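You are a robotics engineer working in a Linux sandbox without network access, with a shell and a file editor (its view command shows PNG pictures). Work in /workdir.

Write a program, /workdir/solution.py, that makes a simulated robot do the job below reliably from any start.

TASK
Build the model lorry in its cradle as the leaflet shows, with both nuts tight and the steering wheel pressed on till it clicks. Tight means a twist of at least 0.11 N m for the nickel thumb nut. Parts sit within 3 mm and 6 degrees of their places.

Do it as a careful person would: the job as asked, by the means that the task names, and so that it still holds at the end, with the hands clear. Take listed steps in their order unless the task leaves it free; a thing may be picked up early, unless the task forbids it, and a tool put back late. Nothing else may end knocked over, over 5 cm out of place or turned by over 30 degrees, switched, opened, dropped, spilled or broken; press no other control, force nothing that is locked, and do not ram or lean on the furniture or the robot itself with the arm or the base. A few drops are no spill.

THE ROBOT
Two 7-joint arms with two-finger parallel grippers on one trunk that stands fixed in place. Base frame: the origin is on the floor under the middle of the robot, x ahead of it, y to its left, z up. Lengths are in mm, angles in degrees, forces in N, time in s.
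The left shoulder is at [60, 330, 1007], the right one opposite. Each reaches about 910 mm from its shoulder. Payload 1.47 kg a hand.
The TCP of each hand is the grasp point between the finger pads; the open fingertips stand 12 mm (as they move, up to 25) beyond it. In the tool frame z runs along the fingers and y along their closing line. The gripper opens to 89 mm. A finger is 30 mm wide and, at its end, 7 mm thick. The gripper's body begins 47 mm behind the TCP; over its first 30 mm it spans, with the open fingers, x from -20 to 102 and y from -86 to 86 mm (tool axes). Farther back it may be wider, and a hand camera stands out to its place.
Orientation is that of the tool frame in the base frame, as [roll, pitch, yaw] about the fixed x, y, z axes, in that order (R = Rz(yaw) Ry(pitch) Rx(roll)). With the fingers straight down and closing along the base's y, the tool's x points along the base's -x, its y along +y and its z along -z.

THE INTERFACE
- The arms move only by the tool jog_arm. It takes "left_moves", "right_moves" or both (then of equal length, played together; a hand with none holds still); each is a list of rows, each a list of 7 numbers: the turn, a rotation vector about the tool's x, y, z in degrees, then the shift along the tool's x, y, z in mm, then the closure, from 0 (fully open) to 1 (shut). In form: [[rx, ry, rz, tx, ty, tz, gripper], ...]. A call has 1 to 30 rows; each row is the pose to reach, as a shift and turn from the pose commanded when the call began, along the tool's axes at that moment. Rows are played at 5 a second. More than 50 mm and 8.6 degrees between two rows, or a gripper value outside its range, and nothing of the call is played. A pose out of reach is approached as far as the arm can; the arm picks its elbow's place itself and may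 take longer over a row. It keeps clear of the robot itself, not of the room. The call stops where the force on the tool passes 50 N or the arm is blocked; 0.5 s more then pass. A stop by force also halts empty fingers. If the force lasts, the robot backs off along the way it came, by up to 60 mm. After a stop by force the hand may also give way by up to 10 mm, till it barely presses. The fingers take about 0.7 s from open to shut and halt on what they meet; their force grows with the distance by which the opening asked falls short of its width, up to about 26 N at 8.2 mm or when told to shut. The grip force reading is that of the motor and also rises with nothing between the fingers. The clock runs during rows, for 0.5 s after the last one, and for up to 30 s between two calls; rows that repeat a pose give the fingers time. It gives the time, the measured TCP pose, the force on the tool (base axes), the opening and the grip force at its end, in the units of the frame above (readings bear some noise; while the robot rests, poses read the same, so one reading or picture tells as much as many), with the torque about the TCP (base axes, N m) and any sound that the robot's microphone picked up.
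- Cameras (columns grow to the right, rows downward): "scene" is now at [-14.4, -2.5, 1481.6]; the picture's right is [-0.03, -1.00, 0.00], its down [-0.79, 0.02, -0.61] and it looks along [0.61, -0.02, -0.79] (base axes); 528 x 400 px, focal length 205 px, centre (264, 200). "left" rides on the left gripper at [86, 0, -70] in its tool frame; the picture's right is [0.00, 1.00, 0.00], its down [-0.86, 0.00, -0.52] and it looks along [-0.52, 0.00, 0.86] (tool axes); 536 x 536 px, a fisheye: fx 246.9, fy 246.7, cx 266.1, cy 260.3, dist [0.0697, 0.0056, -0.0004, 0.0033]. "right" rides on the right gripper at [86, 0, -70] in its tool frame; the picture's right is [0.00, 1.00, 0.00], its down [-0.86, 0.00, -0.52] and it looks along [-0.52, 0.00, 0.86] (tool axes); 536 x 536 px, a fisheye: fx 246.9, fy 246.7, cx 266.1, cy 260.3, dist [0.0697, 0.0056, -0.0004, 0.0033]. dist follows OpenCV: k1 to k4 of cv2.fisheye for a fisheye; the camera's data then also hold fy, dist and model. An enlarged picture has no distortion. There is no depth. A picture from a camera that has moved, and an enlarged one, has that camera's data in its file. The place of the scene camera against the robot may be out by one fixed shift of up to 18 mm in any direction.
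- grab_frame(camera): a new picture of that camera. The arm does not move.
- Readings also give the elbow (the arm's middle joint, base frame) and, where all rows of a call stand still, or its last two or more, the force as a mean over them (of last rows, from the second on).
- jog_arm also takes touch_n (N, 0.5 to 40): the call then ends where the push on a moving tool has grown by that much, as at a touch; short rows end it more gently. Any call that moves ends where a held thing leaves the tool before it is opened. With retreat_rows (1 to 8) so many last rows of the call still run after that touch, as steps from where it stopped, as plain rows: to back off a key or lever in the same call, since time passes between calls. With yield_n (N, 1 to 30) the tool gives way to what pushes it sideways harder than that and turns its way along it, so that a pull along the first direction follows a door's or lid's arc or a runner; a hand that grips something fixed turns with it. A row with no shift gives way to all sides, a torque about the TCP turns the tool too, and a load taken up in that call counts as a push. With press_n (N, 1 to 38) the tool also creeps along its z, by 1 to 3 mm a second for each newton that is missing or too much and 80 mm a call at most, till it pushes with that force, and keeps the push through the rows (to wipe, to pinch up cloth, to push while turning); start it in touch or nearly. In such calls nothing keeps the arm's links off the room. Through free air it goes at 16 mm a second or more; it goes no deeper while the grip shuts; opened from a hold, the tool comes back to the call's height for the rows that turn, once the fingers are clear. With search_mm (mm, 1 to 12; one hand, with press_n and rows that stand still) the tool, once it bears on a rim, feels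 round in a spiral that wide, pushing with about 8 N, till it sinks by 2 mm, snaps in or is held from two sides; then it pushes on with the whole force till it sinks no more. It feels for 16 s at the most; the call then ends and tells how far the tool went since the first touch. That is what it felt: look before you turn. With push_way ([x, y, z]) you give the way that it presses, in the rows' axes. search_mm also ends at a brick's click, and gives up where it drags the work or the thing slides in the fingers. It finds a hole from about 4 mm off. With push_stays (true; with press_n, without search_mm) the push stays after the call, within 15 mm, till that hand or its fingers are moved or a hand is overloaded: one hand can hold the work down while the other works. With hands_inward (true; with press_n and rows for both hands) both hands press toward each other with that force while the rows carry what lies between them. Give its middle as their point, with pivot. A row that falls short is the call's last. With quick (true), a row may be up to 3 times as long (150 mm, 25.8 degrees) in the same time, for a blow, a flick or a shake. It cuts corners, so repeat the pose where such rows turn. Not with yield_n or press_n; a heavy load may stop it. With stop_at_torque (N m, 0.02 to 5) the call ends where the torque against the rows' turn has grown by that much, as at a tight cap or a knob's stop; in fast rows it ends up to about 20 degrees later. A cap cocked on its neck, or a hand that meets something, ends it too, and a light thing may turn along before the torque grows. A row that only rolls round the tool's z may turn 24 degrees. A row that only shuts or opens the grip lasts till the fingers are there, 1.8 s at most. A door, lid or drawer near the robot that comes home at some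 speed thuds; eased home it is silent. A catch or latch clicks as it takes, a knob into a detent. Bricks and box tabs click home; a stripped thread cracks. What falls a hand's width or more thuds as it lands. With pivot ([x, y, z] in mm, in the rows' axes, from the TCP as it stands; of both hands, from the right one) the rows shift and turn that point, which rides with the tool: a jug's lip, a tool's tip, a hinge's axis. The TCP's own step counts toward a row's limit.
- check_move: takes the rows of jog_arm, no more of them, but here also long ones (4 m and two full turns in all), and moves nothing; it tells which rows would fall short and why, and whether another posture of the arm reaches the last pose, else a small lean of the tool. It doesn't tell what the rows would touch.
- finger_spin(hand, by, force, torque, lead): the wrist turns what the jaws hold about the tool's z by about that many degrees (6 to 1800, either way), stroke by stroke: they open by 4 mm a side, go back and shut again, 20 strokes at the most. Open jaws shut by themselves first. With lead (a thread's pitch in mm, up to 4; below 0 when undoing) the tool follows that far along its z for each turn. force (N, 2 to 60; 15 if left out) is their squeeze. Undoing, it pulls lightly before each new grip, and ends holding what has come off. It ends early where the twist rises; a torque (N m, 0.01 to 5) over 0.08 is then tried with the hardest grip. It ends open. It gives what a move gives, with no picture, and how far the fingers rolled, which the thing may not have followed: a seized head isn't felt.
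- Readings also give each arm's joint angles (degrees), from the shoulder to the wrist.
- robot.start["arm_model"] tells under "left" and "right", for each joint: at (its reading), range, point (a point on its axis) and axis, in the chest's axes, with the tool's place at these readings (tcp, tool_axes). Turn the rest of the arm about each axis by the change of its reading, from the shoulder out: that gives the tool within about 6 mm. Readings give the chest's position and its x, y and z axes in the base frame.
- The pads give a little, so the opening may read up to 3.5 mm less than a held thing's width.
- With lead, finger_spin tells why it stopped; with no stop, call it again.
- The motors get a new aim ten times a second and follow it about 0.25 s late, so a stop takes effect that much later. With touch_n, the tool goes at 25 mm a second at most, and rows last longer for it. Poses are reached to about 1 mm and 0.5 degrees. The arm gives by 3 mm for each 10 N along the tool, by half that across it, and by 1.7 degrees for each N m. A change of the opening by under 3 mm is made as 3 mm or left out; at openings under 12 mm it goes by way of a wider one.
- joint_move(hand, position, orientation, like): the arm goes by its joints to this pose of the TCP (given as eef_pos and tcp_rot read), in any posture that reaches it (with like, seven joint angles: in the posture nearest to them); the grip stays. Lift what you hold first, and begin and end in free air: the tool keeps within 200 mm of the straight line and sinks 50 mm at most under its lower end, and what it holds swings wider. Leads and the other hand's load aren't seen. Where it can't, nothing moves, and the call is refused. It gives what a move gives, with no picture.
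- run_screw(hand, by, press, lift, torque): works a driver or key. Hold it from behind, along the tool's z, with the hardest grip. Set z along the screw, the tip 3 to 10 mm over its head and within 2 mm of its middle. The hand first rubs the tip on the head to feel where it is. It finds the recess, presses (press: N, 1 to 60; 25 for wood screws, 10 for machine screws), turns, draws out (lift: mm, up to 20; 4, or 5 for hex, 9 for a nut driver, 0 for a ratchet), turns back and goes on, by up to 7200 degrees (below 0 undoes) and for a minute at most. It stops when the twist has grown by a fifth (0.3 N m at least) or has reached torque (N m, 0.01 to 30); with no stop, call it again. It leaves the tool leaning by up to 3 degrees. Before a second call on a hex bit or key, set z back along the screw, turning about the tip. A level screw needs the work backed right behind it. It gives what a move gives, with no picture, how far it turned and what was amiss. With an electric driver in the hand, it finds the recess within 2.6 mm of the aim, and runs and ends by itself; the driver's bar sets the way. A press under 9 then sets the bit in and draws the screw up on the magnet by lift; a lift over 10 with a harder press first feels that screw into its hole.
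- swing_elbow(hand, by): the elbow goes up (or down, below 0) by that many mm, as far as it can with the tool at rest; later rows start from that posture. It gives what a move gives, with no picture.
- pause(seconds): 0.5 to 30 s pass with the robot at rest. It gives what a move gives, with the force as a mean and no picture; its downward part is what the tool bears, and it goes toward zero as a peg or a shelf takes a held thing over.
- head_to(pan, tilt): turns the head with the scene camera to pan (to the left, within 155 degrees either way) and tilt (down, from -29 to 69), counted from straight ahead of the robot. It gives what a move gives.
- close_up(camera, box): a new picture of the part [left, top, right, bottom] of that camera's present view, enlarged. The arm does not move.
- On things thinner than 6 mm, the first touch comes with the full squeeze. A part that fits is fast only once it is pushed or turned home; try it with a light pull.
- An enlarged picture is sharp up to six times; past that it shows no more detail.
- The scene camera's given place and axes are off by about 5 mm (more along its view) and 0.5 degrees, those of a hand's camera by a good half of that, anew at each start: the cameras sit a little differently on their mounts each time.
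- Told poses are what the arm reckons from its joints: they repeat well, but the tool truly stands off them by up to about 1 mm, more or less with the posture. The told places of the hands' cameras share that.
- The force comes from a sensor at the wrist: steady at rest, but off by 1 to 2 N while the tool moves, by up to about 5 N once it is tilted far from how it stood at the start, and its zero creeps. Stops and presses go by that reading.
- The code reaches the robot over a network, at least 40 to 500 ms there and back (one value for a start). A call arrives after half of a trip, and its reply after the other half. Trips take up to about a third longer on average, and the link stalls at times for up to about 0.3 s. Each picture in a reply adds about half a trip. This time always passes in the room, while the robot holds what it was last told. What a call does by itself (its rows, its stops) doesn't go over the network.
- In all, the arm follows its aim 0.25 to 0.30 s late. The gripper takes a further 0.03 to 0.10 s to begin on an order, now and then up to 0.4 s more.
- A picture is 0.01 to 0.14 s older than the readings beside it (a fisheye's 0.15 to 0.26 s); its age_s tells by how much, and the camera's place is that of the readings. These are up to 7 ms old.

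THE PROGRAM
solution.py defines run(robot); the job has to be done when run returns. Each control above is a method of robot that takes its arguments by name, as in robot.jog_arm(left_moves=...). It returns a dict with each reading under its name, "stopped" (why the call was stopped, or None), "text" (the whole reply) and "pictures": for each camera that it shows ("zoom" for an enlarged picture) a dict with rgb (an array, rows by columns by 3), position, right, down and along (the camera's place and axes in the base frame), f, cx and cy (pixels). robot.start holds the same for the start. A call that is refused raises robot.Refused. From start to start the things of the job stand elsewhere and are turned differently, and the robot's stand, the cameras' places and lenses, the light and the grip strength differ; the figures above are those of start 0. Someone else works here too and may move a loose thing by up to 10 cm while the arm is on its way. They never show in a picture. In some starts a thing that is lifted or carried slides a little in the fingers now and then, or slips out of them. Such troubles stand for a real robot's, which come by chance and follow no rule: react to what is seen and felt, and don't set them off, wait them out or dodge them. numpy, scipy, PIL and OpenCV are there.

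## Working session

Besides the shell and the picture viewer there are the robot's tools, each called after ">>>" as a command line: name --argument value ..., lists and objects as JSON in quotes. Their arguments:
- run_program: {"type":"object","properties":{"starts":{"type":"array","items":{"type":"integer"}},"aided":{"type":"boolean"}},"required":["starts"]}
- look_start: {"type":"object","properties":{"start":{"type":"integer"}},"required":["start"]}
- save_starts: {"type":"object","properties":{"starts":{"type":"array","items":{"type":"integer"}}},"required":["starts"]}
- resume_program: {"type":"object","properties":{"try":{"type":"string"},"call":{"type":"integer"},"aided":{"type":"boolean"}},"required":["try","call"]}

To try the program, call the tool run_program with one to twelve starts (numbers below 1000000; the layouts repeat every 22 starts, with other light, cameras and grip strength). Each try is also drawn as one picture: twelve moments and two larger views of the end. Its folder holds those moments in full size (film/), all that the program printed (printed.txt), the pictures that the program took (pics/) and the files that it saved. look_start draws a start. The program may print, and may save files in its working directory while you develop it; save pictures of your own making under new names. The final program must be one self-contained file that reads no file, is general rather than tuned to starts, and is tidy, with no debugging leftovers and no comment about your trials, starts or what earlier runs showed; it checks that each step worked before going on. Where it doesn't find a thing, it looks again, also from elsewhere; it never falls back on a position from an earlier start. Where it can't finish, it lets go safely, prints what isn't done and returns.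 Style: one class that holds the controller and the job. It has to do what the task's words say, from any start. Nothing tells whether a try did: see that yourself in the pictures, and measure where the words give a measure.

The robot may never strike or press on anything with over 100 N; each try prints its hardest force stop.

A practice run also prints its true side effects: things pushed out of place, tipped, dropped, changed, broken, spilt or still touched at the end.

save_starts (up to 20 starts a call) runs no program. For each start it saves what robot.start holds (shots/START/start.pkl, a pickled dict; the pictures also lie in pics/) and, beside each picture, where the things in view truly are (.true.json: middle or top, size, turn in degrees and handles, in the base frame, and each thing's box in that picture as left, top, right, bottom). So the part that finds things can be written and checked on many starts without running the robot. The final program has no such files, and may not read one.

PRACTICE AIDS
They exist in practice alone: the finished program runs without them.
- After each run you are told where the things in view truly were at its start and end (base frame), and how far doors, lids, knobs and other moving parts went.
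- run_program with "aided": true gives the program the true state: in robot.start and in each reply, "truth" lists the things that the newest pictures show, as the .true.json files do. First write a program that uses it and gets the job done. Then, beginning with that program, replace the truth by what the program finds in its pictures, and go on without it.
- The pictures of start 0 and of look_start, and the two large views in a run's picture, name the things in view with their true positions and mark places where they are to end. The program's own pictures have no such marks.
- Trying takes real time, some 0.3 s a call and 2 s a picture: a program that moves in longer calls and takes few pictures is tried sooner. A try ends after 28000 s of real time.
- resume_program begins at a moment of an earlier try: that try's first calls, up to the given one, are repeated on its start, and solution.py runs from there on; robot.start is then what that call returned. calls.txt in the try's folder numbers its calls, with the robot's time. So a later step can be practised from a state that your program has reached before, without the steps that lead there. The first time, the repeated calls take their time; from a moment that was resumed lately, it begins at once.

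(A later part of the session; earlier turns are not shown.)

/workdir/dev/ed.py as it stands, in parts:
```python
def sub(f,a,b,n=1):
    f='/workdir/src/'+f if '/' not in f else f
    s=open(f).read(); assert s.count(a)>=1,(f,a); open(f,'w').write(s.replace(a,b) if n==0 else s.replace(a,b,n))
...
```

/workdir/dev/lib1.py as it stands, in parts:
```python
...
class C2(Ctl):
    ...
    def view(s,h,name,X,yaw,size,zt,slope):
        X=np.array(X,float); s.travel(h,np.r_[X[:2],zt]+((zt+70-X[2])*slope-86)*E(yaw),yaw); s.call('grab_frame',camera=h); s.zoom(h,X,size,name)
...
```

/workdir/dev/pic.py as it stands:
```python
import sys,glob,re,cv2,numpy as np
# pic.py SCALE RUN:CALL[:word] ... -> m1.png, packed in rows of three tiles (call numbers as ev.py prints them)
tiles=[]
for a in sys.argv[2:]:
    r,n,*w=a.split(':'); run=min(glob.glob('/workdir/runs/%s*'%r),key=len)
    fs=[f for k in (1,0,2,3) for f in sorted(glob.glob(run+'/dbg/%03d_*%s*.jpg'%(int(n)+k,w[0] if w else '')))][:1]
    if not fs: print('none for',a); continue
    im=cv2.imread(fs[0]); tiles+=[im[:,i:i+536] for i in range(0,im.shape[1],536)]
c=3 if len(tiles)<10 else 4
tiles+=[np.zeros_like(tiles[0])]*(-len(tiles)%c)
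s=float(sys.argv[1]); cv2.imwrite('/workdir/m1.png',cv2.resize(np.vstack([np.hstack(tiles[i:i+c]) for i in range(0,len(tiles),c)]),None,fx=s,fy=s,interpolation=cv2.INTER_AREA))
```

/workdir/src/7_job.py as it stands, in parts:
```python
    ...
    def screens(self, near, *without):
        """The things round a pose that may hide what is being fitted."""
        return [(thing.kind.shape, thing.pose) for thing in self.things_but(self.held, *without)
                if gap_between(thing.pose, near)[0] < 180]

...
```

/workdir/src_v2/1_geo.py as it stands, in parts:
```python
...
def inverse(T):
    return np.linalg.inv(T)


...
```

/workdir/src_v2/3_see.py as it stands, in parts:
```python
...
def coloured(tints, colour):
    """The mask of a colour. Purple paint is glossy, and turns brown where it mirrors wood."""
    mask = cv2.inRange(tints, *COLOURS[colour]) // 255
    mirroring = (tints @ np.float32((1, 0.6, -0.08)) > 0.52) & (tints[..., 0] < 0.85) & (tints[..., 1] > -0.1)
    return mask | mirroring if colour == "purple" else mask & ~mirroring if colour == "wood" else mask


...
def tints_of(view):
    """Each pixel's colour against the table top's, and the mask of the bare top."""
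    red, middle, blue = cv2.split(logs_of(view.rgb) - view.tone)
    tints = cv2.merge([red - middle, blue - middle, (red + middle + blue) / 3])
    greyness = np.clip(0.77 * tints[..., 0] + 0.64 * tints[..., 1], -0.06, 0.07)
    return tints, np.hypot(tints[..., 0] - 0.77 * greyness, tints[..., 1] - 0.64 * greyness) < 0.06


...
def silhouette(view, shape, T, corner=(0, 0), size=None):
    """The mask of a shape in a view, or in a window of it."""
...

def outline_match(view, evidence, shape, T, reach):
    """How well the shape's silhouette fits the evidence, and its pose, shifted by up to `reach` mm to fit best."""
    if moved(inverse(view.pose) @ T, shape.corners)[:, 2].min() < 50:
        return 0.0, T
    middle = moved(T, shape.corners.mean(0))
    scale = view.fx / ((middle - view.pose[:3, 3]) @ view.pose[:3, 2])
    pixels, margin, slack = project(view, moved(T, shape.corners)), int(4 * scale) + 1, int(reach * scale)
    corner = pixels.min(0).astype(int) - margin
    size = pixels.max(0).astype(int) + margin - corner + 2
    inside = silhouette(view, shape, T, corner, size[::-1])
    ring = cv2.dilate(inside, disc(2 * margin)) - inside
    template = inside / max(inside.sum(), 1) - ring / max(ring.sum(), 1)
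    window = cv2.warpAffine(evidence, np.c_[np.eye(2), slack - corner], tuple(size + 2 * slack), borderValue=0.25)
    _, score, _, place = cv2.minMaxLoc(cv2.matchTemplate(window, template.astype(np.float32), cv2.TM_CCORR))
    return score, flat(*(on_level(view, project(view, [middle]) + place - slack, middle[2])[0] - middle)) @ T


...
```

```bash
cd /workdir && cat src/5_class.py && grep -n "def seen_from" -A8 src/1_geo.py && grep -n "def hand_shape\|def finger" -A14 src/*.py | head -50
```

```text
def view_of(picture, usual_tone=None):
    T = flat(*picture["position"])
    T[:3, :3] = Rotation.from_matrix(np.array([picture[name] for name in ("right", "down", "along")]).T).as_matrix()
    return SimpleNamespace(rgb=picture["rgb"], pose=T, fx=picture["f"], fy=picture.get("fy", picture["f"]),
                           cx=picture["cx"], cy=picture["cy"], dist=picture.get("dist"), screens=[], mask=None,
                           tone=tone_of(picture["rgb"], usual_tone))


# ---------------------------------------------------------------- the controller and the job

SURE, SEEN = 0.58, 0.47  # the least scores of a close fit: to need no further look, and to count at all
LOCATED = 0.34  # the least score for a thing that may lie any way up
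FIRM_TWIST, TEST_TWIST = 0.24, 0.15  # N m: the most that a nut is turned with, and what it must then resist


class Setback(Exception):
    """Something did not go as it should; the text says what."""


class LorryBuilder:
    def __init__(self, robot):
        self.robot = robot
        self.readings = dict(robot.start)
        self.offset = {hand: np.zeros(3) for hand in HANDS}
        self.arm = robot.start["arm_model"]
        self.shoulder = {hand: np.add(robot.start["chest position"], self.arm[hand]["point"][0]) for hand in HANDS}
        self.lens = {hand: view_of(robot.start["pictures"][hand]) for hand in HANDS}
        self.mount_error = {hand: np.eye(4) for hand in HANDS}
        self.opening = {hand: FULL_OPENING for hand in HANDS}
        self.busy_hand = None
        self.held = None
        self.cradle = None
        self.things = []
        self.last_seen = None
        self.likely_poses = []
        self.failed_holds = []
        self.searches = 0
        self.others = self.free_top = np.zeros((0, 3))

    # ------------------------------------------------------------ talking to the robot

    def call(self, name, **arguments):
        try:
            reply = getattr(self.robot, name)(**arguments)
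        except self.robot.Refused as refusal:
            raise Setback("%s was refused (%s)" % (name, refusal))
        self.readings.update({"heard": "", **reply})
        return reply

    def tool(self, hand):
        T = flat(*self.readings[hand + "_eef_pos"] + self.offset[hand])
        T[:3, :3] = Rotation.from_euler("xyz", self.readings[hand + "_tcp_rot"], degrees=True).as_matrix()
        return T

    def width(self, hand):
        return self.readings[hand + "_gripper_width"]

    def joints(self, hand):
        return self.readings[hand + "_joint angles"]

    def take_posture(self, hand, angles):
        """Go by the joints to where the robot's model of its arm has the tool at these angles."""
        arm = self.arm[hand]
        T = flat(*self.readings["chest position"])
        for angle, at, point, axis in zip(angles, arm["at"], np.array(arm["point"]), np.array(arm["axis"])):
            T = T @ pose(point, (angle - at) * axis) @ flat(*-point)
        turn = Rotation.from_matrix(T[:3, :3] @ np.transpose(arm["tool_axes"]))
        self.call("joint_move", hand=hand, position=moved(T, arm["tcp"]).tolist(), orientation=turn.as_euler("xyz", degrees=True).tolist(),
                  like=[float(angle) for angle in angles])
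        self.mind_grip(hand)

    def play(self, hand, poses, opening=None, **options):
        """Go through the poses, in the arm's steps of 1 mm and half a degree; tells whether it got to the last."""
        if opening is not None:
            self.opening[hand] = opening
        closure = float(np.clip(1 - self.opening[hand] / FULL_OPENING, 0, 1))
        for first in range(0, len(poses), 30):
            now = self.tool(hand)
            steps = [(np.round(2 * turn_of(T @ inverse(now))) / 2, np.round(T[:3, 3] - now[:3, 3])) for T in poses[first:first + 30]]
            rows = [[*np.ravel(step @ now[:3, :3]).tolist(), closure] for step in steps]
            reply = self.call("jog_arm", **{hand + "_moves": rows}, **options)
            self.mind_grip(hand)
            if reply["stopped"] or any("out of reach" in key for key in reply):
                return False
        return True

    def mind_grip(self, hand):
        """If the held thing has left its place in the fingers, open them so that they take nothing along."""
        if self.held is None:
            return
        if self.width(hand) > max(self.held.width - 4, 0.5) and "left the tool" not in (self.readings["stopped"] or ""):
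            return
        thing, self.held = self.held, None
        thing.pose = self.tool(hand) @ inverse(thing.grip)
        self.set_jaws(hand, opening_for(thing.width + 2))
        self.forget(thing)
        raise Setback("the %s slipped out of the fingers" % thing.kind.name)

    def follow(self, hand, stations, opening=None, step=45.0, **options):
        """Go from station to station in straight lines."""
        stations = [self.tool(hand), *stations]
        poses = [T for start, end in zip(stations, stations[1:]) for T in between(start, end, step)]
        return self.play(hand, poses + poses[-1:], opening, **options)

    def set_jaws(self, hand, opening):
        self.play(hand, [self.tool(hand)] * 2, opening)

    def picture(self, hand, point=None, size=None):
        """A picture by the hand's camera: all of it, or `size` mm across round a point."""
        if point is None:
            picture = self.call("grab_frame", camera=hand)["pictures"][hand]
        else:
            lens = SimpleNamespace(**{**vars(self.lens[hand]), "pose": self.tool(hand) @ CAMERA_MOUNT})
            half = np.arctan2(size / 2, np.linalg.norm(point - lens.pose[:3, 3])) * lens.fx
            middle = np.clip(project(lens, [point])[0], half + 45, np.array(lens.rgb.shape[1::-1]) - half - 45)
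            corners = [int(round(value)) for value in (*(middle - half), *(middle + half))]
            picture = self.call("close_up", camera=hand, box=corners)["pictures"]["zoom"]
        view = view_of(picture, self.lens[hand].tone)
        self.lens[hand].tone = view.tone
        view.tool = view.pose @ inverse(CAMERA_MOUNT)
        self.offset[hand] = view.tool[:3, 3] - self.readings[hand + "_eef_pos"]
        view.pose = view.pose @ self.mount_error[hand]
        view.screens = [(hand_screen(self.width(hand)), view.tool)]
        return view

    # ------------------------------------------------------------ moving about

    @property
    def level(self):
        return self.cradle.pose[2, 3]

    def bearing(self, hand, point):
        return heading(point - self.shoulder[hand])

    def things_but(self, *without):
        return [thing for thing in self.things if not any(thing is other for other in without)]

    def cloud(self, *without):
        """Points on all known things but these."""
        return np.vstack([moved(thing.pose, thing.kind.shape.cloud) for thing in self.things_but(*without)])

    def within_reach(self, hand, tool):
        """The pose, drawn towards or pushed away from the shoulder as far as the arm needs."""
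        outward = flat(yaw=self.bearing(hand, tool[:3, 3]))[:3, 0]
        while stretch_of(self.shoulder[hand], tool) > 642 and (tool[:3, 3] - self.shoulder[hand]) @ outward > 300:
            tool = flat(*-3 * outward) @ tool
        while (tool[:3, 3] - 247 * tool[:3, 2] - self.shoulder[hand]) @ outward < 212:
            tool = flat(*3 * outward) @ tool
        return tool

    def sweep(self, hand, start, end):
        """Poses from start to end that keep the wrist away from the end of its roll, and bent while it turns."""
        first, last = angles_of(start), angles_of(end)
        roll = self.bearing(hand, start[:3, 3]) - SENSE[hand] * self.joints(hand)[6]
        first[0] = roll + wrap(first[0] - roll)
        last[0] = self.bearing(hand, end[:3, 3]) + wrap(last[0] - self.bearing(hand, end[:3, 3]))
        count = int(max(gap_between(start, end)[0] / 42, np.linalg.norm(last - first) / 7.5)) + 2
        yaws, leans, sides = np.linspace(first, last, count).T
        most = np.maximum(*(abs(lean) - 2 * abs(yaws - yaw) for yaw, lean, _ in (first, last))).clip(25)
        return list(map(tool_pose, np.linspace(start[:3, 3], end[:3, 3], count), yaws, leans.clip(-most, most), sides))

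    def bulk(self, hand, opening):
        """The boxes of the hand and of what it holds."""
        if self.held is None:
            return hand_boxes(*sorted((self.width(hand), opening)))
        corners = moved(inverse(self.held.grip), self.held.kind.shape.corners)
        (x0, y0, z0), (x1, y1, z1) = corners.min(0), corners.max(0)
        return np.vstack([hand_boxes(self.width(hand), self.width(hand)), (x0, x1, 0, max(-y0, y1), z0, z1)])

    def away(self, hand, tool):
        """The way to get clear of tall things: up, and for a hand that is far out, back."""
        outward = (tool[:3, 3] - self.shoulder[hand]) * (1, 1, 0)
        far = np.clip((np.linalg.norm(outward) - 350) / 200, 0, 1)
        return (1 - 0.6 * far) * UP - far * outward / np.linalg.norm(outward)

    def raised_clear(self, hand, tool, opening=None):
        """The pose, raised and drawn back till the hand and its load are clear of all things."""
        boxes = self.bulk(hand, self.opening[hand] if opening is None else opening)
        cloud = self.cloud(self.held)
        for _ in range(100):
            reached = self.within_reach(hand, tool)
            if clearance(reached, boxes, cloud) < 13 or lowest_of(reached, boxes) < self.level + 5:
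                tool = flat(z=4) @ tool
            elif clearance(reached, boxes, self.others) < 8:
                tool = flat(*6 * self.away(hand, tool)) @ tool
            else:
                break
        return reached

    def travel(self, hand, goal, opening=None):
        """Bring the hand to a pose, starting again from a plain posture if a joint runs out of way."""
        if self.busy_hand not in (None, hand):
            self.park(self.busy_hand)
        self.busy_hand = hand
        if self.flipped(hand):
            self.unwind(hand)
        arrived = self.cross(hand, goal, opening)
        if not self.readings["stopped"] and (not arrived or self.flipped(hand) or abs(self.joints(hand)[0]) > 160):
            self.unwind(hand)
            arrived = self.cross(hand, goal, opening)
        if not arrived:
            raise Setback("the %s arm was stopped on its way" % hand)

    def cross(self, hand, goal, opening=None):
        """Go up, across over the things and round whatever is tall, and down to the goal; tells whether it got there."""
        boxes = self.bulk(hand, self.opening[hand] if opening is None else opening)
        way, cloud = self.sweep(hand, self.tool(hand), goal), thinned(self.cloud(self.held), np.full(3, 1e4))
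        height = min(way[0][2, 3], goal[2, 3])
        while True:
            raised = [self.within_reach(hand, flat(z=max(height - T[2, 3], 0)) @ T) for T in way]
            if all(clearance(T, boxes, cloud) > 12 and lowest_of(T, boxes) > self.level + 12 for T in raised):
                break
            height += 6
        pulls, aways = np.zeros(len(raised)), [self.away(hand, T) for T in raised]
        for i in range(1, len(raised) - 1):
            while clearance(flat(*pulls[i] * aways[i]) @ raised[i], boxes, self.others) < 15 and pulls[i] < 250:
                pulls[i] += 10
        pulls[1:-1] = np.maximum(pulls[1:-1], np.maximum(pulls[2:], pulls[:-2]) - 15)
        stations = [self.within_reach(hand, flat(*pull * away) @ T) for pull, away, T in zip(pulls, aways, raised)]
        straight_up = [flat(z=min(raised[0][2, 3] - way[0][2, 3], 45)) @ way[0]]
        straight_down = [flat(z=min(raised[-1][2, 3] - goal[2, 3], 45)) @ goal]
        return self.follow(hand, straight_up) and self.follow(hand, stations + straight_down + [goal], opening)

    def park(self, hand):
        bearing = 20 if hand == "left" else -60
        place = self.shoulder[hand] + flat(yaw=bearing)[:3, 0] * 300
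        self.travel(hand, tool_pose((*place[:2], self.level + 360), bearing))
        self.busy_hand = None

    def winding(self, hand):
        """How far the shoulder joint is from facing the hand."""
        return self.joints(hand)[0] - SENSE[hand] * self.bearing(hand, self.tool(hand)[:3, 3])

    def flipped(self, hand):
        """Whether the wrist has gone over backwards, where it has little way."""
        return abs(self.joints(hand)[4]) > 90 and self.joints(hand)[5] < -30

    def unwind(self, hand):
        """Get clear of the table and take a plain posture, with the upper arm upright and all else facing the hand."""
        facing = np.clip(SENSE[hand] * self.bearing(hand, self.tool(hand)[:3, 3]), -60, 45)
        bearing, own_side = SENSE[hand] * facing, -SENSE[hand] * LEFT
        home = tool_pose((*(self.shoulder[hand] + flat(yaw=bearing)[:3, 0] * 455)[:2], self.level + 330), bearing)
        for escape in (self.away(hand, self.tool(hand)), own_side + UP, AHEAD + UP / 2, own_side + AHEAD, UP, UP):
            if self.flipped(hand):
                tool = flat(z=40) @ self.tool(hand)
                self.follow(hand, [tool, self.within_reach(hand, flat(z=max(self.level + 260 - tool[2, 3], 0)) @ tool)])
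                for twist, roll in (self.joints(hand)[4::2], (0, 0)):
                    self.take_posture(hand, (facing, -38, 0, 145, twist, 0, roll))
            if self.cross(hand, self.raised_clear(hand, home)) and not self.flipped(hand):
                self.call("swing_elbow", hand=hand, by=400)
                LOG('unwinding', np.round(self.joints(hand)))
                return self.take_posture(hand, (facing, -5, 0, 106, 0, 79, 0))
            self.follow(hand, [flat(*25 * escape) @ self.tool(hand)], touch_n=4)
        raise Setback("the %s arm is stuck" % hand)
91:def seen_from(view, frame):
92-    """The same view with its camera given in another frame."""
93-    screens = [(shape, inverse(frame) @ T) for shape, T in view.screens]
94-    return SimpleNamespace(**{**vars(view), "pose": inverse(frame) @ view.pose, "screens": screens})
95-
96-
97-# ---------------------------------------------------------------- shapes
98-
99-def box(x0, x1, y0, y1, z0, z1):
```

```bash
cd /workdir && grep -n "def hand_screen" -A16 src/*.py; cat src/6_survey.py; cat dev/harness.py
```

```text
src/4_plan.py:87:def hand_screen(opening):
src/4_plan.py-88-    """The parts of the hand that can hide things from its camera."""
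src/4_plan.py-89-    solids = mirrored([box(*bounds) for bounds in hand_boxes(opening + 0.4, opening + 0.4)[:4]], "y")
src/4_plan.py-90-    solids += [box(-16, 16, -80, 80, -70, tip_of(opening) - 60), box(-38, 38, -50, 50, -120, -47)]
src/4_plan.py-91-    return SimpleNamespace(solids=solids, planes=[planes_of(solid) for solid in solids])
src/4_plan.py-92-
src/4_plan.py-93-
src/4_plan.py-94-def gaps_to(tools, boxes, points):
src/4_plan.py-95-    """The distances of points from the hand's boxes; either the tool poses or the points may be many."""
src/4_plan.py-96-    local = np.einsum("...i,...ij->...j", points - tools[..., :3, 3], tools[..., :3, :3])[..., None, :]
src/4_plan.py-97-    local[..., 1] = abs(local[..., 1])
src/4_plan.py-98-    gaps = np.maximum(np.maximum(boxes[:, ::2] - local, local - boxes[:, 1::2]), 0)
src/4_plan.py-99-    return np.sqrt(np.einsum("...i,...i", gaps, gaps).min(-1))
src/4_plan.py-100-
src/4_plan.py-101-
src/4_plan.py-102-def nearest_to(tool, boxes, cloud):
src/4_plan.py-103-    """The distance from the hand's boxes to the nearest of the points, up to 20, and that point."""

    # ------------------------------------------------------------ getting to know the place

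    def nearest_hand(self, point):
        return min(HANDS, key=lambda hand: np.linalg.norm(point - self.shoulder[hand]))

    def find_cradle(self):
        views = list(self.lens.values())
        height = min(self.tool(hand)[2, 3] for hand in HANDS)
        for turn in (0, 30, -25):
            if turn:
                for hand in HANDS:
                    bearing = heading(np.array([500, 0]) - self.shoulder[hand][:2]) + turn
                    place = self.shoulder[hand] + flat(yaw=bearing)[:3, 0] * 350
                    self.follow(hand, self.sweep(hand, self.tool(hand), tool_pose((*place[:2], height + 70), bearing, 25)))
                views = [self.picture(hand) for hand in HANDS]
            T, score = self.fit_cradle(spot_cradle(views, height), views)
            LOG('cradle', T[:3, 3], yaw_of(T), score)
            if score > 0.2:
                self.cradle = make_thing(CRADLE, T)
                self.things = [self.cradle]
                return
        raise Setback("the cradle was not found")

    def fit_cradle(self, guess, views):
        """The cradle's pose and score, trying it both ways round."""
        fits = []
        for way in (guess, guess @ flat(yaw=180)):
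            T, _ = search(CRADLE.shape, way, views, (10, 10, 10, 0, 0, 4), pitch=2)
            fits.append(refine(CRADLE.shape, T, views, (5, 5, 5, 0, 0, 3), grain=0.5))
        return max(fits, key=lambda fit: fit[1])

    def overlook(self, hand, point, height=350):
        """Put the hand's camera high over a point of the table."""
        bearing = self.bearing(hand, point)
        place = np.r_[point[:2], self.level + height] - 65 * flat(yaw=bearing)[:3, 0]
        self.travel(hand, self.within_reach(hand, tool_pose(place, bearing, 15)))

    def tiles(self):
        """Points of the table from above which the whole work place is seen."""
        frame = self.cradle.pose @ flat(yaw=180 * (self.cradle.pose[:2, 1] @ self.cradle.pose[:2, 3] > 0))
        return moved(frame, [(245, 70, 10), (245, -210, 10), (-15, -150, 10), (-15, 80, 10), (-275, -130, 10), (-275, 100, 10)])

    def survey(self):
        """Look over the table, calibrate both cameras and list what there is."""
        if self.cradle is None:
            self.find_cradle()
        for hand in HANDS:
            self.follow(hand, [flat(z=max(self.level + 360 - self.tool(hand)[2, 3], 0)) @ self.tool(hand)])
            self.park(hand)
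        self.mount_error = {hand: np.eye(4) for hand in HANDS}
        first = self.nearest_hand(self.cradle.pose[:3, 3])
        order = sorted(HANDS, key=lambda hand: hand == first)
        views = []
        for hand in order:
            for point in self.tiles():
                if self.nearest_hand(point) == hand:
                    self.overlook(hand, point)
                    views += [(hand, self.picture(hand)), (hand, self.picture(hand, point, 400))]
        pictures = [view for _, view in views]
        self.cradle.pose, _ = self.fit_cradle(self.cradle.pose, pictures[1::2])
        self.others, _ = lay_of_the_table(pictures, self.things, self.cradle.pose[:3, 3])
        for hand in reversed(order):
            try:
                self.calibrate(hand)
            except Setback:
                if hand == first:
                    raise
                self.recover()
        for hand, view in views:
            view.pose = view.pose @ self.mount_error[hand]
        self.take_stock(pictures[1::2], LOOSE)
        self.others, self.free_top = lay_of_the_table(pictures, self.things, self.cradle.pose[:3, 3])
        KEEP('survey', (views, self.cradle.pose))

    def calibrate(self, hand):
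        """Find how the hand's camera really sits, from the cradle seen from four sides and one touch on it."""
        middle = moved(self.cradle.pose, (0, 0, 10))
        bearing, corners, fits = self.bearing(hand, middle), box(-108, 108, -52, 52, 0, 10), []
        for roll, height, back in ((-125, 110, 60), (-40, 160, -20), (40, 110, 70), (125, 160, 0)):
            yaw = bearing + roll
            self.travel(hand, self.raised_clear(hand, tool_pose(middle + height * UP - back * flat(yaw=yaw)[:3, 0], yaw)))
            view = self.picture(hand, middle, 260)
            T, _ = search(CRADLE.shape, self.cradle.pose, [view], (12, 12, 10, 0, 0, 2), pitch=1.5)
            for grain in (0.5, 0.25, 0.15):
                T, score = refine(CRADLE.shape, T, [view], (3, 3, 3, 1, 1, 1), grain=grain)
            SHOW('cal', view, [(CRADLE.shape, T)], score)
            if score > 0.25:
                fits.append((view.pose, moved(inverse(view.pose) @ T, corners)))
        if len(fits) < 3:
            raise Setback("the %s camera does not show the cradle well enough" % hand)
        level, above = self.level, tool_pose(middle + 42 * UP, bearing + 90)
        if stretch_of(self.shoulder[hand], above) < 640:
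            self.travel(hand, flat(z=60) @ above, 0)
            if not self.follow(hand, [above], touch_n=3) or self.follow(hand, [flat(z=-35) @ above], step=1.5, touch_n=2):
                raise Setback("the cradle is not at the height where it was seen")
            level = self.tool(hand)[2, 3] - tip_of(0) - 10
            self.follow(hand, [flat(z=60) @ above], FULL_OPENING)

        def misfit(x):
            error, cradle = pose(x[:3], x[3:6]), flat(x[6], x[7], level, x[8])
            return np.r_[np.ravel([moved(camera @ error, seen) - moved(cradle, corners) for camera, seen in fits]),
                         x[:6] / (20, 20, 20, 3, 3, 3)]

        x = least_squares(misfit, np.r_[np.zeros(6), middle[:2], yaw_of(self.cradle.pose)], loss="cauchy", f_scale=0.7).x
        LOG('cal', hand, x.round(2), level, 'rms', misfit(x)[:-6].reshape(-1, 3).std(0).round(2))
        self.mount_error[hand] = pose(x[:3], x[3:6])
        if hand == self.nearest_hand(middle):
            self.cradle.pose = flat(x[6], x[7], level, x[8])

    def of_kind(self, *kinds):
        return [thing for thing in self.things if thing.kind in kinds]

    def missing(self, kind):
        return kind.count - len(self.of_kind(kind))

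    def take_stock(self, views, kinds):
        """Add what the views show of the kinds and is not listed yet."""
        found = [thing for view in views for thing in sightings(view, kinds, self.level)]
        for thing in sorted(found, key=lambda thing: -thing.score):
            if thing.score > 0.38 and self.missing(thing.kind) and all(overlap(thing, other) < 0.3 for other in self.things):
                self.things.append(thing)
                LOG('found', thing.kind.name, thing.pose[:3, 3], round(yaw_of(thing.pose), 1), round(thing.score, 2))
                if thing.kind is HOLDER:
                    self.list_boards(thing, views)

    def list_boards(self, holder, views):
        """Find which way round the holder stands, and which of its slots are full."""
        def board(kind, T):
            return make_thing(kind, T, np.mean([refine(kind.shape, T, [view], (1.5, 1.5, 1.5, 0, 0, 1), grain=0.4)[1] for view in views]))

        views = [weighed(view, SIDE_BOARD, self.things) for view in views if shows(view, holder.pose[:3, 3], 60)]
        ways = []
        for way in holder.pose @ HOLDER.alike:
            slots = sorted((board(kind, way @ flat(0, y, 4)) for kind, y in BOARDS_IN_HOLDER), key=lambda board: -board.score)
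            ways.append([board for kind in BOARDS for board in [b for b in slots if b.kind is kind][:self.missing(kind)]])
        LOG('holder ways', [np.round([b.score for b in boards], 2) for boards in ways])
        boards = max(ways, key=lambda boards: sum(board.score for board in boards))
        self.things += [board for board in boards if board.score > 0.2 or not self.searches]

    def in_holder(self, thing):
        return thing.kind in BOARDS and thing.seat is None and any(overlap(thing, holder) > 0.9 for holder in self.of_kind(HOLDER))

    def forget(self, *things):
        """Strike things that are not where they were thought to be off the list."""
        self.last_seen = moved(things[0].pose, things[0].kind.middle)
        self.things = self.things_but(*things)

    def look_round(self, point, size):
        """Pictures of a place from three sides."""
        hand = self.nearest_hand(point)
        bearing, distance = self.bearing(hand, point), np.linalg.norm((point - self.shoulder[hand])[:2])
        lean = pose(point, np.interp(distance, (150, 300, 660, 820), (25, 0, 0, -35)) * flat(yaw=bearing)[:3, 1])
        rolls = np.array([-115, 0, 115]) * (1 if wrap(yaw_of(self.tool(hand)) - bearing) < 0 else -1)
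        views = []
        for roll in rolls + 12 * (self.searches % 3 - 1):
            tool = lean @ tool_pose(max(75, 0.8 * size - 70) * UP, bearing + roll)
            self.travel(hand, self.raised_clear(hand, tool, FULL_OPENING), FULL_OPENING)
            views.append(self.picture(hand, point, size))
        return views

    def find_near(self, kind, place):
        """Look from three sides for a thing that lies near a place, any way up; lists it and gives it, or None."""
        for _ in range(2):
            views = [weighed(view, kind, self.things) for view in self.look_round(place, kind.size + 90)]
            KEEP('locate', (kind, views, self.things, place, (self.level, self.likely_poses)))
            thing = locate(kind, views, self.screens(flat(*place)), place, self.level, self.likely_poses)
            SHOW('locate ' + kind.name, views, [(kind.shape, thing.pose)], thing.score, moved(thing.pose, kind.middle), tilt_of(thing.pose[:3, 2]))
            looked_at, place = place, moved(thing.pose, kind.middle)
            if not LOCATED / 2 < thing.score < 1.5 * LOCATED or np.linalg.norm(place - looked_at) < 30:
                break
        if thing.score < LOCATED:
            return None
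        self.things.append(thing)
        self.last_seen, thing.untouched = None, False
        distance = cKDTree(moved(thing.pose, kind.shape.cloud)[:, :2]).query(self.others[:, :2])[0]
        self.others = self.others[distance > 20]
        if kind is HOLDER:
            self.list_boards(thing, views)
        return thing

    def look_for(self, kind):
        """Search for a missing thing: where it was last seen, then all over the table."""
        self.searches += 1
        start = self.cradle.pose[:3, 3] if self.last_seen is None else np.r_[self.last_seen[:2], self.level]
        shift, tried = flat(yaw=137 * self.searches)[:3, 0] * 30, []
        for point in [start, *sorted(self.tiles() + shift, key=lambda tile: np.linalg.norm(tile - start))]:
            hand = self.nearest_hand(point)
            self.overlook(hand, point, 260 if point is start else 320)
            view = weighed(self.picture(hand, point, 380), kind, self.things)
            leads = leads_in(view, kind, self.free_top, self.others[:0 if self.last_seen is None else None])
            SHOW('search ' + kind.name, view, [], leads)
            for lead in leads + [start + 20 * UP] * (point is start and self.last_seen is not None):
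                if all(np.linalg.norm(lead - other) > 25 for other in tried):
                    tried.append(lead)
                    thing = self.find_near(kind, lead)
                    if thing is not None:
                        return thing
        self.last_seen = None
        raise Setback("a %s was not found" % kind.name)
import os,sys,glob,types,time,pickle,numpy as np
sys.path.insert(0,'/workdir/dev')
np.set_printoptions(suppress=True,linewidth=250,precision=2)
def load():
    src=''.join(open(f).read() for f in sorted(glob.glob('/workdir/src/*.py')))
    m=types.ModuleType('job'); import linecache; linecache.cache['job.py']=(len(src),None,src.splitlines(True),'job.py')
    exec(compile(src,'job.py','exec'),m.__dict__); return m
class Spy:
    b=None
    def __init__(s,r):
        s.r=r; s.start=r.start; s.Refused=r.Refused; s.out=open('log.txt','w',buffering=1); s.n=0; s.t0=time.time()
    def truth(s): return getattr(s,'__dict__').get('last',{}).get('truth')
    def log(s,*a): print(*a,file=s.out)
    def __getattr__(s,name):
        def f(**k):
            t=time.time(); s.n+=1
            try: r=getattr(s.r,name)(**k)
            except Exception as e: s.log(s.n,name,'REFUSED',e); raise
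            h=k.get('hand') or k.get('camera') or ('left' if 'left_moves' in k else 'right' if 'right_moves' in k else getattr(s,'h','right')); s.h=h; s.last=r
            opt={a:b for a,b in k.items() if 'moves' not in a and a not in('hand','camera','position','orientation','like')}
            if h+'_eef_pos' in r:
                extra={a:b for a,b in r.items() if not a.startswith(('left_','right_','chest','head','stopped in')) and 'joints allow' not in a and a not in('t','text','stopped','pictures','truth')}
                s.log(s.n,'%.0f/%.0f'%(time.time()-s.t0,r['t']),name[:5],h[0],len(k.get(h+'_moves',[])),opt or '',r[h+'_eef_pos'],r[h+'_tcp_rot'],'w',r[h+'_gripper_width'],'F',r[h+'_force'],np.round(r[h+'_joint angles']).astype(int).tolist(),(r['stopped'] or '')[:70],extra or '')
            if getattr(s,'b',None) is not None and s.b.held is not None and r.get('pictures') and r.get('truth'):
                Ti=np.linalg.inv(s.b.tool(h)); c=[(Ti@np.r_[t['centre'],1],t) for t in r['truth'] if s.b.held.kind.name in t['name'] and 'centre' in t]
                if c: p,t=min(c,key=lambda x:np.linalg.norm(x[0])); s.log('   truth in hand',p[:3],'tilt',t.get('tilt'))
            elif name=='check_move': s.log(s.n,'check',r['text'][:200])
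            if 'left the tool' in (r.get('stopped') or '') and os.path.exists('/workdir/dev/ABORT'): print('SLIP',s.b.held and s.b.held.kind.name,s.n); s.r.pause(seconds=1); raise RuntimeError('slip')
            return r
        return f
def hooks(J,spy):
    import cv2,os
    J.LOG=spy.log; os.makedirs('dbg',exist_ok=True)
    def SHOW(tag,view,items,*info,screens=()):
        ims=[]
        for v in view if isinstance(view,list) else [view]:
            im=v.rgb.copy()
            for sh,T in items:
                for u in J.visible_edges(sh,T,v,screens,500).pixels: cv2.circle(im,tuple(np.round(u*8).astype(int)),6,(255,0,255),-1,cv2.LINE_AA,3)
            ims.append(cv2.resize(im,(536,536)))
        im=np.hstack(ims)
        cv2.putText(im,f'{spy.n} {tag}',(4,18),0,.6,(255,255,0),1,cv2.LINE_AA)
        cv2.imwrite(f'dbg/{spy.n:03d}_{tag.replace(" ","_")}.jpg',im[...,::-1]); spy.log('  ',tag,*[np.round(x,2).tolist() if tag[:6]=='search' else np.round(x,2) for x in info])
        if tag[:5] not in('lorry','locat'): pickle.dump((slim(view),[T for _,T in items]),open(f'dbg/{spy.n:03d}_{tag.replace(" ","_")}.pkl','wb'))
    J.SHOW=SHOW
    def KEEP(name,x):
        if name=='locate': save(J,(x[0],[slim(v) for v in x[1]],*x[2:],spy.truth()),'dbg/%03d_case.pkl'%spy.n)
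        else: pickle.dump(x,open(name+'.pkl','wb'))
    J.KEEP=KEEP
def slim(v): return types.SimpleNamespace(**{**{k:x for k,x in vars(v).items() if k not in('evidence','depth')},'mask':None})
def named(J):
    d={k:v for k,v in vars(J).items() if k.isupper() and isinstance(v,types.SimpleNamespace)}
    for i,st in enumerate(J.LEAFLET):
        d['step%d'%i]=st
        for j,x in enumerate(st.seats): d['seat%d_%d'%(i,j)]=x
    return d
def save(J,obj,f):
    ids={id(v):k for k,v in named(J).items()}
    class P(pickle.Pickler):
        def persistent_id(s,o): return ids.get(id(o))
    P(open(f,'wb')).dump(obj)
def restore(J,f):
    d=named(J)
    class U(pickle.Unpickler):
        def persistent_load(s,k): return d[k]
    return U(open(f,'rb')).load()
def upgrade(J,b):
    for k,v in dict(failed_holds=[],searches=0,likely_poses=[]).items(): vars(b).setdefault(k,v)
    for v in b.lens.values():
        if 'tone' not in vars(v): v.tone=J.tone_of(v.rgb); v.mask=None
    for t in b.things: vars(t).setdefault('untouched',True)
    if 'arm' not in vars(b): b.arm=pickle.load(open(sorted(glob.glob('/workdir/shots/*/start.pkl'))[0],'rb'))['arm_model']
def inject(J,b,spy,p,seed):
    """dev: open the jaws at a random moment of a carry, on the move"""
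    rng=np.random.default_rng(seed); call=b.call; st={}
    def wrapped(name,**k):
        if b.held is None: st.clear()
        elif name=='jog_arm' and len(k)==1:
            (key,rows),=k.items(); hand=key[:-6]
            if 'left' not in st: st['left']=int(rng.choice([rng.integers(0,3),rng.integers(3,24)],p=[.25,.75])) if rng.random()<p(b.held) else 10**6
            n=st['left']; st['left']-=len(rows)
            if n<len(rows):
                w=b.width(hand); rows=[list(r) for r in rows[:min(n+2,29)]]; rows+=[list(rows[-1])]
                for r in rows[n:]: r[6]=max(1-max(w+9,14)/89,0)
                call(name,**{key:rows}); r=call(name,**{key:[[0]*6+[k[key][0][6]]]*2}); th=b.held; st['left']=10**6
                spy.log('INJECT',th.kind.name,'height',J.moved(b.tool(hand)@J.inverse(th.grip),th.kind.shape.corners)[:,2].min().round()-740,'w',b.width(hand))
                if b.width(hand)<w-1 or b.width(hand)<0.5: return {**r,'stopped':'the held thing left the tool'}
                return {**r,'stopped':None} if len(rows)>=len(k[key]) else {**r,'stopped':'injected stop'}
        return call(name,**k)
    b.call=wrapped
def main(robot,run=None,call=0,then=None,drop=0):
    import traceback
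    J=load(); spy=Spy(robot); hooks(J,spy); extra=None
    if run:
        st,extra=restore(J,min(glob.glob('/workdir/runs/%s*/state_%03d.pkl'%(run,call)),key=len))
        b=J.LorryBuilder.__new__(J.LorryBuilder); vars(b).update(st); b.robot=spy; spy.n=call
        upgrade(J,b)
    else: b=J.LorryBuilder(spy)
    def CHECK(loc={}):
        save(J,({k:v for k,v in vars(b).items() if k!='robot' and not callable(v)},{k:v for k,v in loc.items() if k in('step','plan','seat')}),'state_%03d.pkl'%spy.n)
    J.CHECK=CHECK; spy.b=b; log=J.LOG; row=[0,0]
    def LOG(*a):
        log(*a)
        if a[0]=='SETBACK':
            n=sum(t.done for t in b.things); row[:]=[row[0]+1 if n==row[1] else 1,n]
            if row[0]>7: raise RuntimeError('stuck')
    J.LOG=LOG
    class Fresh:
        def __contains__(s,i): return not any(i==id(t) for t in located)
    located=[]; fresh=Fresh(); loc=J.locate
    J.locate=lambda *a: (located.append(loc(*a)),located[-1])[1]
    if drop: inject(J,b,spy,lambda th:drop if th.score!=th.score or id(th) in fresh else drop/5,int(time.time()))
    try: then(J,b,types.SimpleNamespace(**extra)) if then else b.run()
    except Exception as e: spy.log(traceback.format_exc()); print('EXC',repr(e)[:200])
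```

```bash
cd /workdir/dev && python3 - <<'E'
from ed import *
sub('../src/3_see.py','''def outline_match(view''','''def has_its_colour(view, kind, T):
    """Whether a held thing's colour shows where it is fitted. Nuts and boards show too little of it to tell."""
    hand, tool = view.screens[0]
    free = silhouette(view, kind.shape, T) > silhouette(view, SimpleNamespace(solids=hand.solids[:8]), tool)
    return kind in (NUT, *BOARDS) or free.sum() < 20 or coloured(tints_of(view)[0], kind.colour)[free].mean() > 0.18


def outline_match(view''')
sub('../src/7_job.py','''        if score > 0.25:
            thing.grip, thing.pose = inverse(T), view.tool @ T
        return score > 0.25
''','''        seen = score > 0.25 and has_its_colour(close, thing.kind, T)
        if seen:
            thing.grip, thing.pose = inverse(T), view.tool @ T
        return seen
''')
E
cat ed.py; grep -n "has_its_colour" ../src/*.py; cd ..; python3 dev/ev.py 054_start4 | grep -n -i "steering\|SETBACK" | head -30
```

```text
def sub(f,a,b,n=1):
    f='/workdir/src/'+f if '/' not in f else f
    s=open(f).read(); assert s.count(a)>=1,(f,a); open(f,'w').write(s.replace(a,b) if n==0 else s.replace(a,b,n))
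def cut(f,start,end,new):
    f='/workdir/src/'+f if '/' not in f else f
    s=open(f).read(); i=s.index(start); j=s.index(end,i) if end else len(s); open(f,'w').write(s[:i]+new+s[j:])
../src/3_see.py:122:def has_its_colour(view, kind, T):
../src/7_job.py:187:        seen = score > 0.25 and has_its_colour(close, thing.kind, T)
20:62 found steering wheel [282.35 -55.26 739.57] 0.0 0.67
62:161 SETBACK the load bed slipped out of the fingers
186:633 plan steering wheel (right, c7.7 w19, tip, [4, -0, 1.1], [-59.98, 0, 0], [90.78, -0, 0], goal 0 room 20.0) 
187:636 refit steering wheel [0.84 0.84 0.84] [-1.45 -0.43 0.03] 0.0
188:636 plan steering wheel (right, c7.6 w19, tip, [4, -0, 1.1], [-59.98, -0, 0], [90.78, -0, 0], goal 0 room 20.0) 
192:654 placed steering wheel [0.38 0.37 0.38 0.28]
193:658 placed steering wheel [0.34 0.34 0.27 0.26]
194:662 placed steering wheel [0.33 0.31 0.31 0.25]
195:662 SETBACK the steering wheel is not home
196:667 search steering wheel []
197:676 locate steering wheel 0.65 [433.95 -311.24 816.79] 0.0
202:679 plan steering wheel (right, c11.5 w19, tip, [-14.23, 0, 7.78], [96.57, -10, -0], [90.65, -10, 0], goal 0 room 4.8) 
203:682 refit steering wheel [0.55 0.55 0.4] [0.13 0.04 0.07] 0.0
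204:682 plan steering wheel (right, c11.2 w19, tip, [-14.23, 0, 7.78], [96.57, -10, -0], [90.65, -10, 0], goal 0 room 4.8) 
207:708 placed steering wheel [0.87 0.87 0.43 0.37]
```

```bash
cd /workdir && python3 dev/ev.py 054_start4 630 712; ls runs/054_start4/dbg | awk -F_ '$1>=640 && $1<=710' | grep jpg; python3 dev/pic.py 0.7 054_start4:654:placed 054_start4:658:placed 054_start4:662:placed 054_start4:676:locate
```

```text
631 down -0.6
633 placed radiator [0.72 0.72 0.73 0.68]
633 sits [-0.15 0.01 0.89] [-0.15 -1.03 -0.06] aside 0.8 rise 1.0
633 sits [-0.15 0.01 0.89] [-0.15 -1.03 -0.06] aside 0.8 rise 1.0
633 plan steering wheel (right, c7.7 w19, tip, [4, -0, 1.1], [-59.98, 0, 0], [90.78, -0, 0], goal 0 room 20.0) 
636 refit steering wheel [0.84 0.84 0.84] [-1.45 -0.43 0.03] 0.0
636 plan steering wheel (right, c7.6 w19, tip, [4, -0, 1.1], [-59.98, -0, 0], [90.78, -0, 0], goal 0 room 20.0) 
642 grasp [0.79 0.5 -0.49]
644 apparent 1.93 SLID
652 down -0.5
654 placed steering wheel [0.38 0.37 0.38 0.28]
658 placed steering wheel [0.34 0.34 0.27 0.26]
662 placed steering wheel [0.33 0.31 0.31 0.25]
662 SETBACK the steering wheel is not home
667 search steering wheel []
676 locate steering wheel 0.65 [433.95 -311.24 816.79] 0.0
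676 sits [6.78 -0.1 1.12] [-0 0 5.8] aside 6.8 rise 1.1
679 placed radiator [0.68 0.68 0.67 0.66]
679 sits [-1.45 -0.09 0.54] [0.05 2.94 1.34] aside 0.3 rise 0.8
679 sits [-1.45 -0.09 0.54] [0.05 2.94 1.34] aside 0.3 rise 0.8
679 plan steering wheel (right, c11.5 w19, tip, [-14.23, 0, 7.78], [96.57, -10, -0], [90.65, -10, 0], goal 0 room 4.8) 
682 refit steering wheel [0.55 0.55 0.4] [0.13 0.04 0.07] 0.0
682 plan steering wheel (right, c11.2 w19, tip, [-14.23, 0, 7.78], [96.57, -10, -0], [90.65, -10, 0], goal 0 room 4.8) 
688 grasp [-0.96 -0.55 -3.18]
706 down -0.1
708 placed steering wheel [0.87 0.87 0.43 0.37]
708 sits [0.7 -0.26 -0.41] [-0.04 0.11 0.01] aside 0.8 rise -0.4
708 sits [0.7 -0.26 -0.41] [-0.04 0.11 0.01] aside 0.8 rise -0.4
646_hand_steering_wheel.jpg
646_lorry.jpg
650_hand_steering_wheel.jpg
650_lorry.jpg
656_lorry.jpg
656_placed_steering_wheel.jpg
660_lorry.jpg
660_placed_steering_wheel.jpg
664_lorry.jpg
664_placed_steering_wheel.jpg
668_search_steering_wheel.jpg
677_locate_steering_wheel.jpg
680_lorry.jpg
680_placed_radiator.jpg
683_refit_steering_wheel.jpg
692_hand_steering_wheel.jpg
692_lorry.jpg
696_hand_steering_wheel.jpg
696_lorry.jpg
710_lorry.jpg
710_placed_steering_wheel.jpg
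```

View /workdir/m1.png

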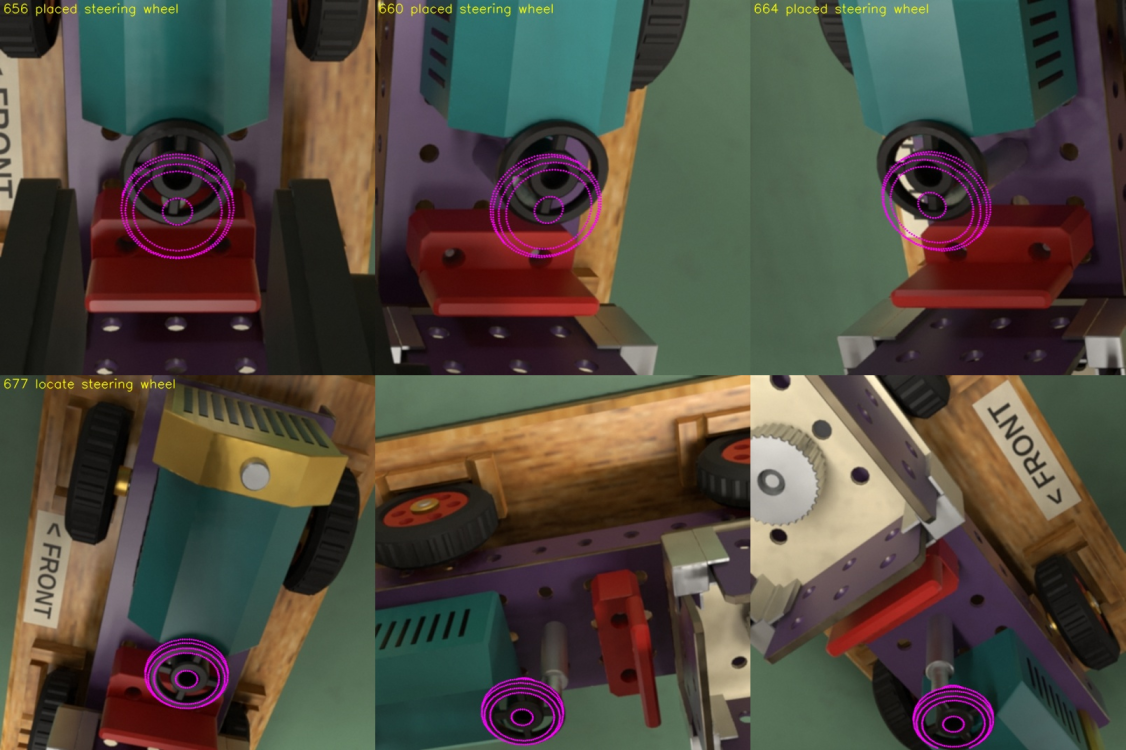

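```bash
cd /workdir && awk '$1>=640 && $1<=656 || /^ /' runs/054_start4/log.txt | awk '/^640 /{p=1} /^657 /{p=0} p' | cut -c1-220; python3 dev/pic.py 0.9 054_start4:646:hand 054_start4:650:hand
```

```text
640 786/1302 jog_a r 2 {'touch_n': 3} [278.0, -53.1, 772.4] [-179.9, -0.1, -60.0] w 33.3 F [0.1, -0.3, 0.5] [-40, -31, 98, 149, 53, 39, 74]  
641 787/1304 jog_a r 4 {'touch_n': 3} [278.4, -51.6, 765.8] [-179.9, -0.1, -60.0] w 33.3 F [-0.1, -0.2, 0.4] [-42, -31, 101, 149, 54, 38, 73]  
642 787/1306 jog_a r 2  [278.3, -51.6, 765.8] [-179.9, -0.1, -60.0] w 18.7 F [0.0, -0.3, 0.2] [-42, -31, 101, 149, 54, 38, 73]  
643 788/1307 jog_a r 3  [277.9, -51.3, 811.4] [-179.9, -0.1, -60.0] w 18.7 F [0.3, 0.2, 0.3] [-28, -32, 84, 149, 48, 46, 77]  
644 791/1313 jog_a r 26  [433.3, -368.5, 860.5] [179.9, -0.2, 90.7] w 18.7 F [0.2, 0.2, -0.1] [-18, -9, 12, 145, 3, 43, -99]  
   truth in hand [ 4.12 -0.85 17.29] tilt 0
   truth in hand [ 4.62 -0.56 17.25] tilt 0
   apparent 1.93 SLID
   hand steering wheel [0.37 0.51] [-11.01   0.02   5.65] [  0.   -12.99   0.  ]
   lorry 0.5 [ 0.47 -1.26  0.35] [ 0.02 -0.   -0.05]
647 793/1315 jog_a r 2  [433.3, -367.6, 869.6] [179.9, -0.2, 90.8] w 18.7 F [0.0, -0.2, 0.7] [-18, -10, 12, 145, 3, 45, -99]  
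648 794/1317 jog_a r 6  [433.0, -319.8, 851.4] [-179.7, -13.1, 90.7] w 18.7 F [0.3, -0.3, 0.2] [-14, -6, 10, 145, 20, 45, -110]  
   truth in hand [ 4.09 -0.1  17.62] tilt 13
   truth in hand [ 4.61 -0.48 16.79] tilt 13
   apparent 0.63 
   hand steering wheel [0.48 0.65] [ 0.01 -0.01  0.01] [0.   0.02 0.  ]
   lorry 0.48 [0.13 0.1  0.18] [ 0.06 -0.03 -0.02]
651 797/1320 jog_a r 2  [433.2, -319.1, 849.6] [179.6, -13.2, 90.8] w 18.7 F [0.3, 0.2, 0.4] [-14, -7, 10, 146, 21, 44, -111]  
652 798/1323 jog_a r 11 {'touch_n': 2} [433.7, -319.4, 839.6] [179.6, -13.2, 90.8] w 18.7 F [0.3, 0.0, 0.2] [-14, -5, 10, 146, 21, 42, -111]  
653 798/1324 jog_a r 2  [433.7, -319.5, 839.6] [179.6, -13.2, 90.8] w 26.5 F [0.3, -0.1, 0.3] [-14, -5, 10, 146, 21, 42, -111]  
654 799/1325 jog_a r 2  [432.8, -319.1, 863.5] [179.6, -13.2, 90.8] w 26.5 F [0.3, -0.1, 0.3] [-14, -8, 9, 145, 20, 46, -110]  
   lorry 0.55 [0.04 0.57 0.26] [0.03 0.   0.23]
   placed steering wheel [0.38 0.37 0.38 0.28]
   lorry 0.51 [-0.02 -0.15  0.28] [ 0.03 -0.   -0.06]
   placed steering wheel [0.34 0.34 0.27 0.26]
   lorry 0.5 [ 0.   -0.14 -0.38] [ 0.02 -0.   -0.1 ]
   placed steering wheel [0.33 0.31 0.31 0.25]
   search steering wheel []
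   locate steering wheel 0.65 [ 433.95 -311.24  816.79] 0.0
   sits [ 6.78 -0.1   1.12] [-0.   0.   5.8] aside 6.8 rise 1.1
   lorry 0.52 [-0.32 -0.31 -0.31] [ 0.06 -0.01 -0.12]
   placed radiator [0.68 0.68 0.67 0.66]
   sits [-1.45 -0.09  0.54] [0.05 2.94 1.34] aside 0.3 rise 0.8
   sits [-1.45 -0.09  0.54] [0.05 2.94 1.34] aside 0.3 rise 0.8
   refit steering wheel [0.55 0.55 0.4 ] [0.13 0.04 0.07] 0.0
   truth in hand [13.55 -0.57 22.52] tilt 0
   truth in hand [13.51 -0.64 22.14] tilt 0
   apparent 0.6 
   hand steering wheel [0.72 0.53] [-0.12  0.59  0.03] [ 0.    0.01 -0.  ]
   lorry 0.48 [ 0.27 -0.42 -0.25] [ 0.03 -0.01  0.25]
   truth in hand [13.37 -0.5  21.96] tilt 0
   truth in hand [13.48 -0.68 22.02] tilt 0
   apparent 0.66 
   hand steering wheel [0.75 0.56] [ 0.02  0.03 -0.06] [ 0.   -0.06 -0.  ]
   lorry 0.47 [0.04 0.12 0.43] [ 0.05 -0.02 -0.02]
   lorry 0.51 [-0.13  0.25  1.18] [ 0.02 -0.   -0.16]
   placed steering wheel [0.87 0.87 0.43 0.37]
   sits [ 0.7  -0.26 -0.41] [-0.04  0.11  0.01] aside 0.8 rise -0.4
   sits [ 0.7  -0.26 -0.41] [-0.04  0.11  0.01] aside 0.8 rise -0.4
   lorry 0.5 [-0.28 -0.29 -1.82] [ 0.01 -0.02  0.23]
   lorry 0.48 [ 0.49  0.14 -0.43] [ 0.01 -0.02 -0.35]
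   refit cab [0.71 0.71 0.71] [-1.26 -1.05 -0.65] 0.09
   truth in hand [ 1.14 -0.93 45.37] tilt 0
   apparent 0.58 
   hand cab [0.55 0.64] [0.07 0.28 0.23] [ 0.01 -0.17 -0.  ]
   lorry 0.58 [ 0.07 -0.08  0.95] [ 0.02 -0.02 -0.42]
   truth in hand [ 0.97 -0.58 45.77] tilt 1
   apparent 0.4 
   hand cab [0.54 0.58] [0.03 0.18 0.72] [ 0.02  0.43 -0.02]
   lorry 0.52 [ 0.02 -0.02  0.01] [ 0.01 -0.02 -0.05]
   lorry 0.45 [-0.33 -0.09 -0.56] [ 0.   -0.01 -0.11]
   placed cab [0.66 0.66 0.66 0.46]
   sits [-0.43  0.03 -0.1 ] [-0.11 -0.19 -0.02] aside 0.6 rise 0.0
   sits [-0.43  0.03 -0.1 ] [-0.11 -0.19 -0.02] aside 0.6 rise 0.0
   refit roof [0.87 0.87 0.87] [-1.01 -0.78 -0.32] 0.08
   truth in hand [-0.3  -1.02 23.1 ] tilt 0
   apparent 1.98 
   hand roof [0.4  0.48] [ 2.16 -0.26  0.64] [ 0.   -0.16 -0.  ]
   lorry 0.51 [-0.25 -0.2  -0.18] [ 0.01 -0.01  0.01]
   truth in hand [-0.32 -0.62 23.52] tilt 1
   apparent 1.17 SLID
   hand roof [0.29 0.43] [-2.37  0.58  3.9 ] [ 0.01 -1.41 -0.01]
   lorry 0.46 [ 0.07 -0.04  0.33] [ 0.02 -0.02 -0.14]
   lorry 0.53 [ 0.32 -0.38 -0.21] [-0.01  0.    0.47]
   placed roof [0.71 0.71 0.71 0.43]
   sits [-0.83 -0.09 -0.72] [-0.11  0.24 -0.27] aside 0.8 rise -0.6
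   sits [-0.83 -0.09 -0.72] [-0.11  0.24 -0.27] aside 0.8 rise -0.6
```

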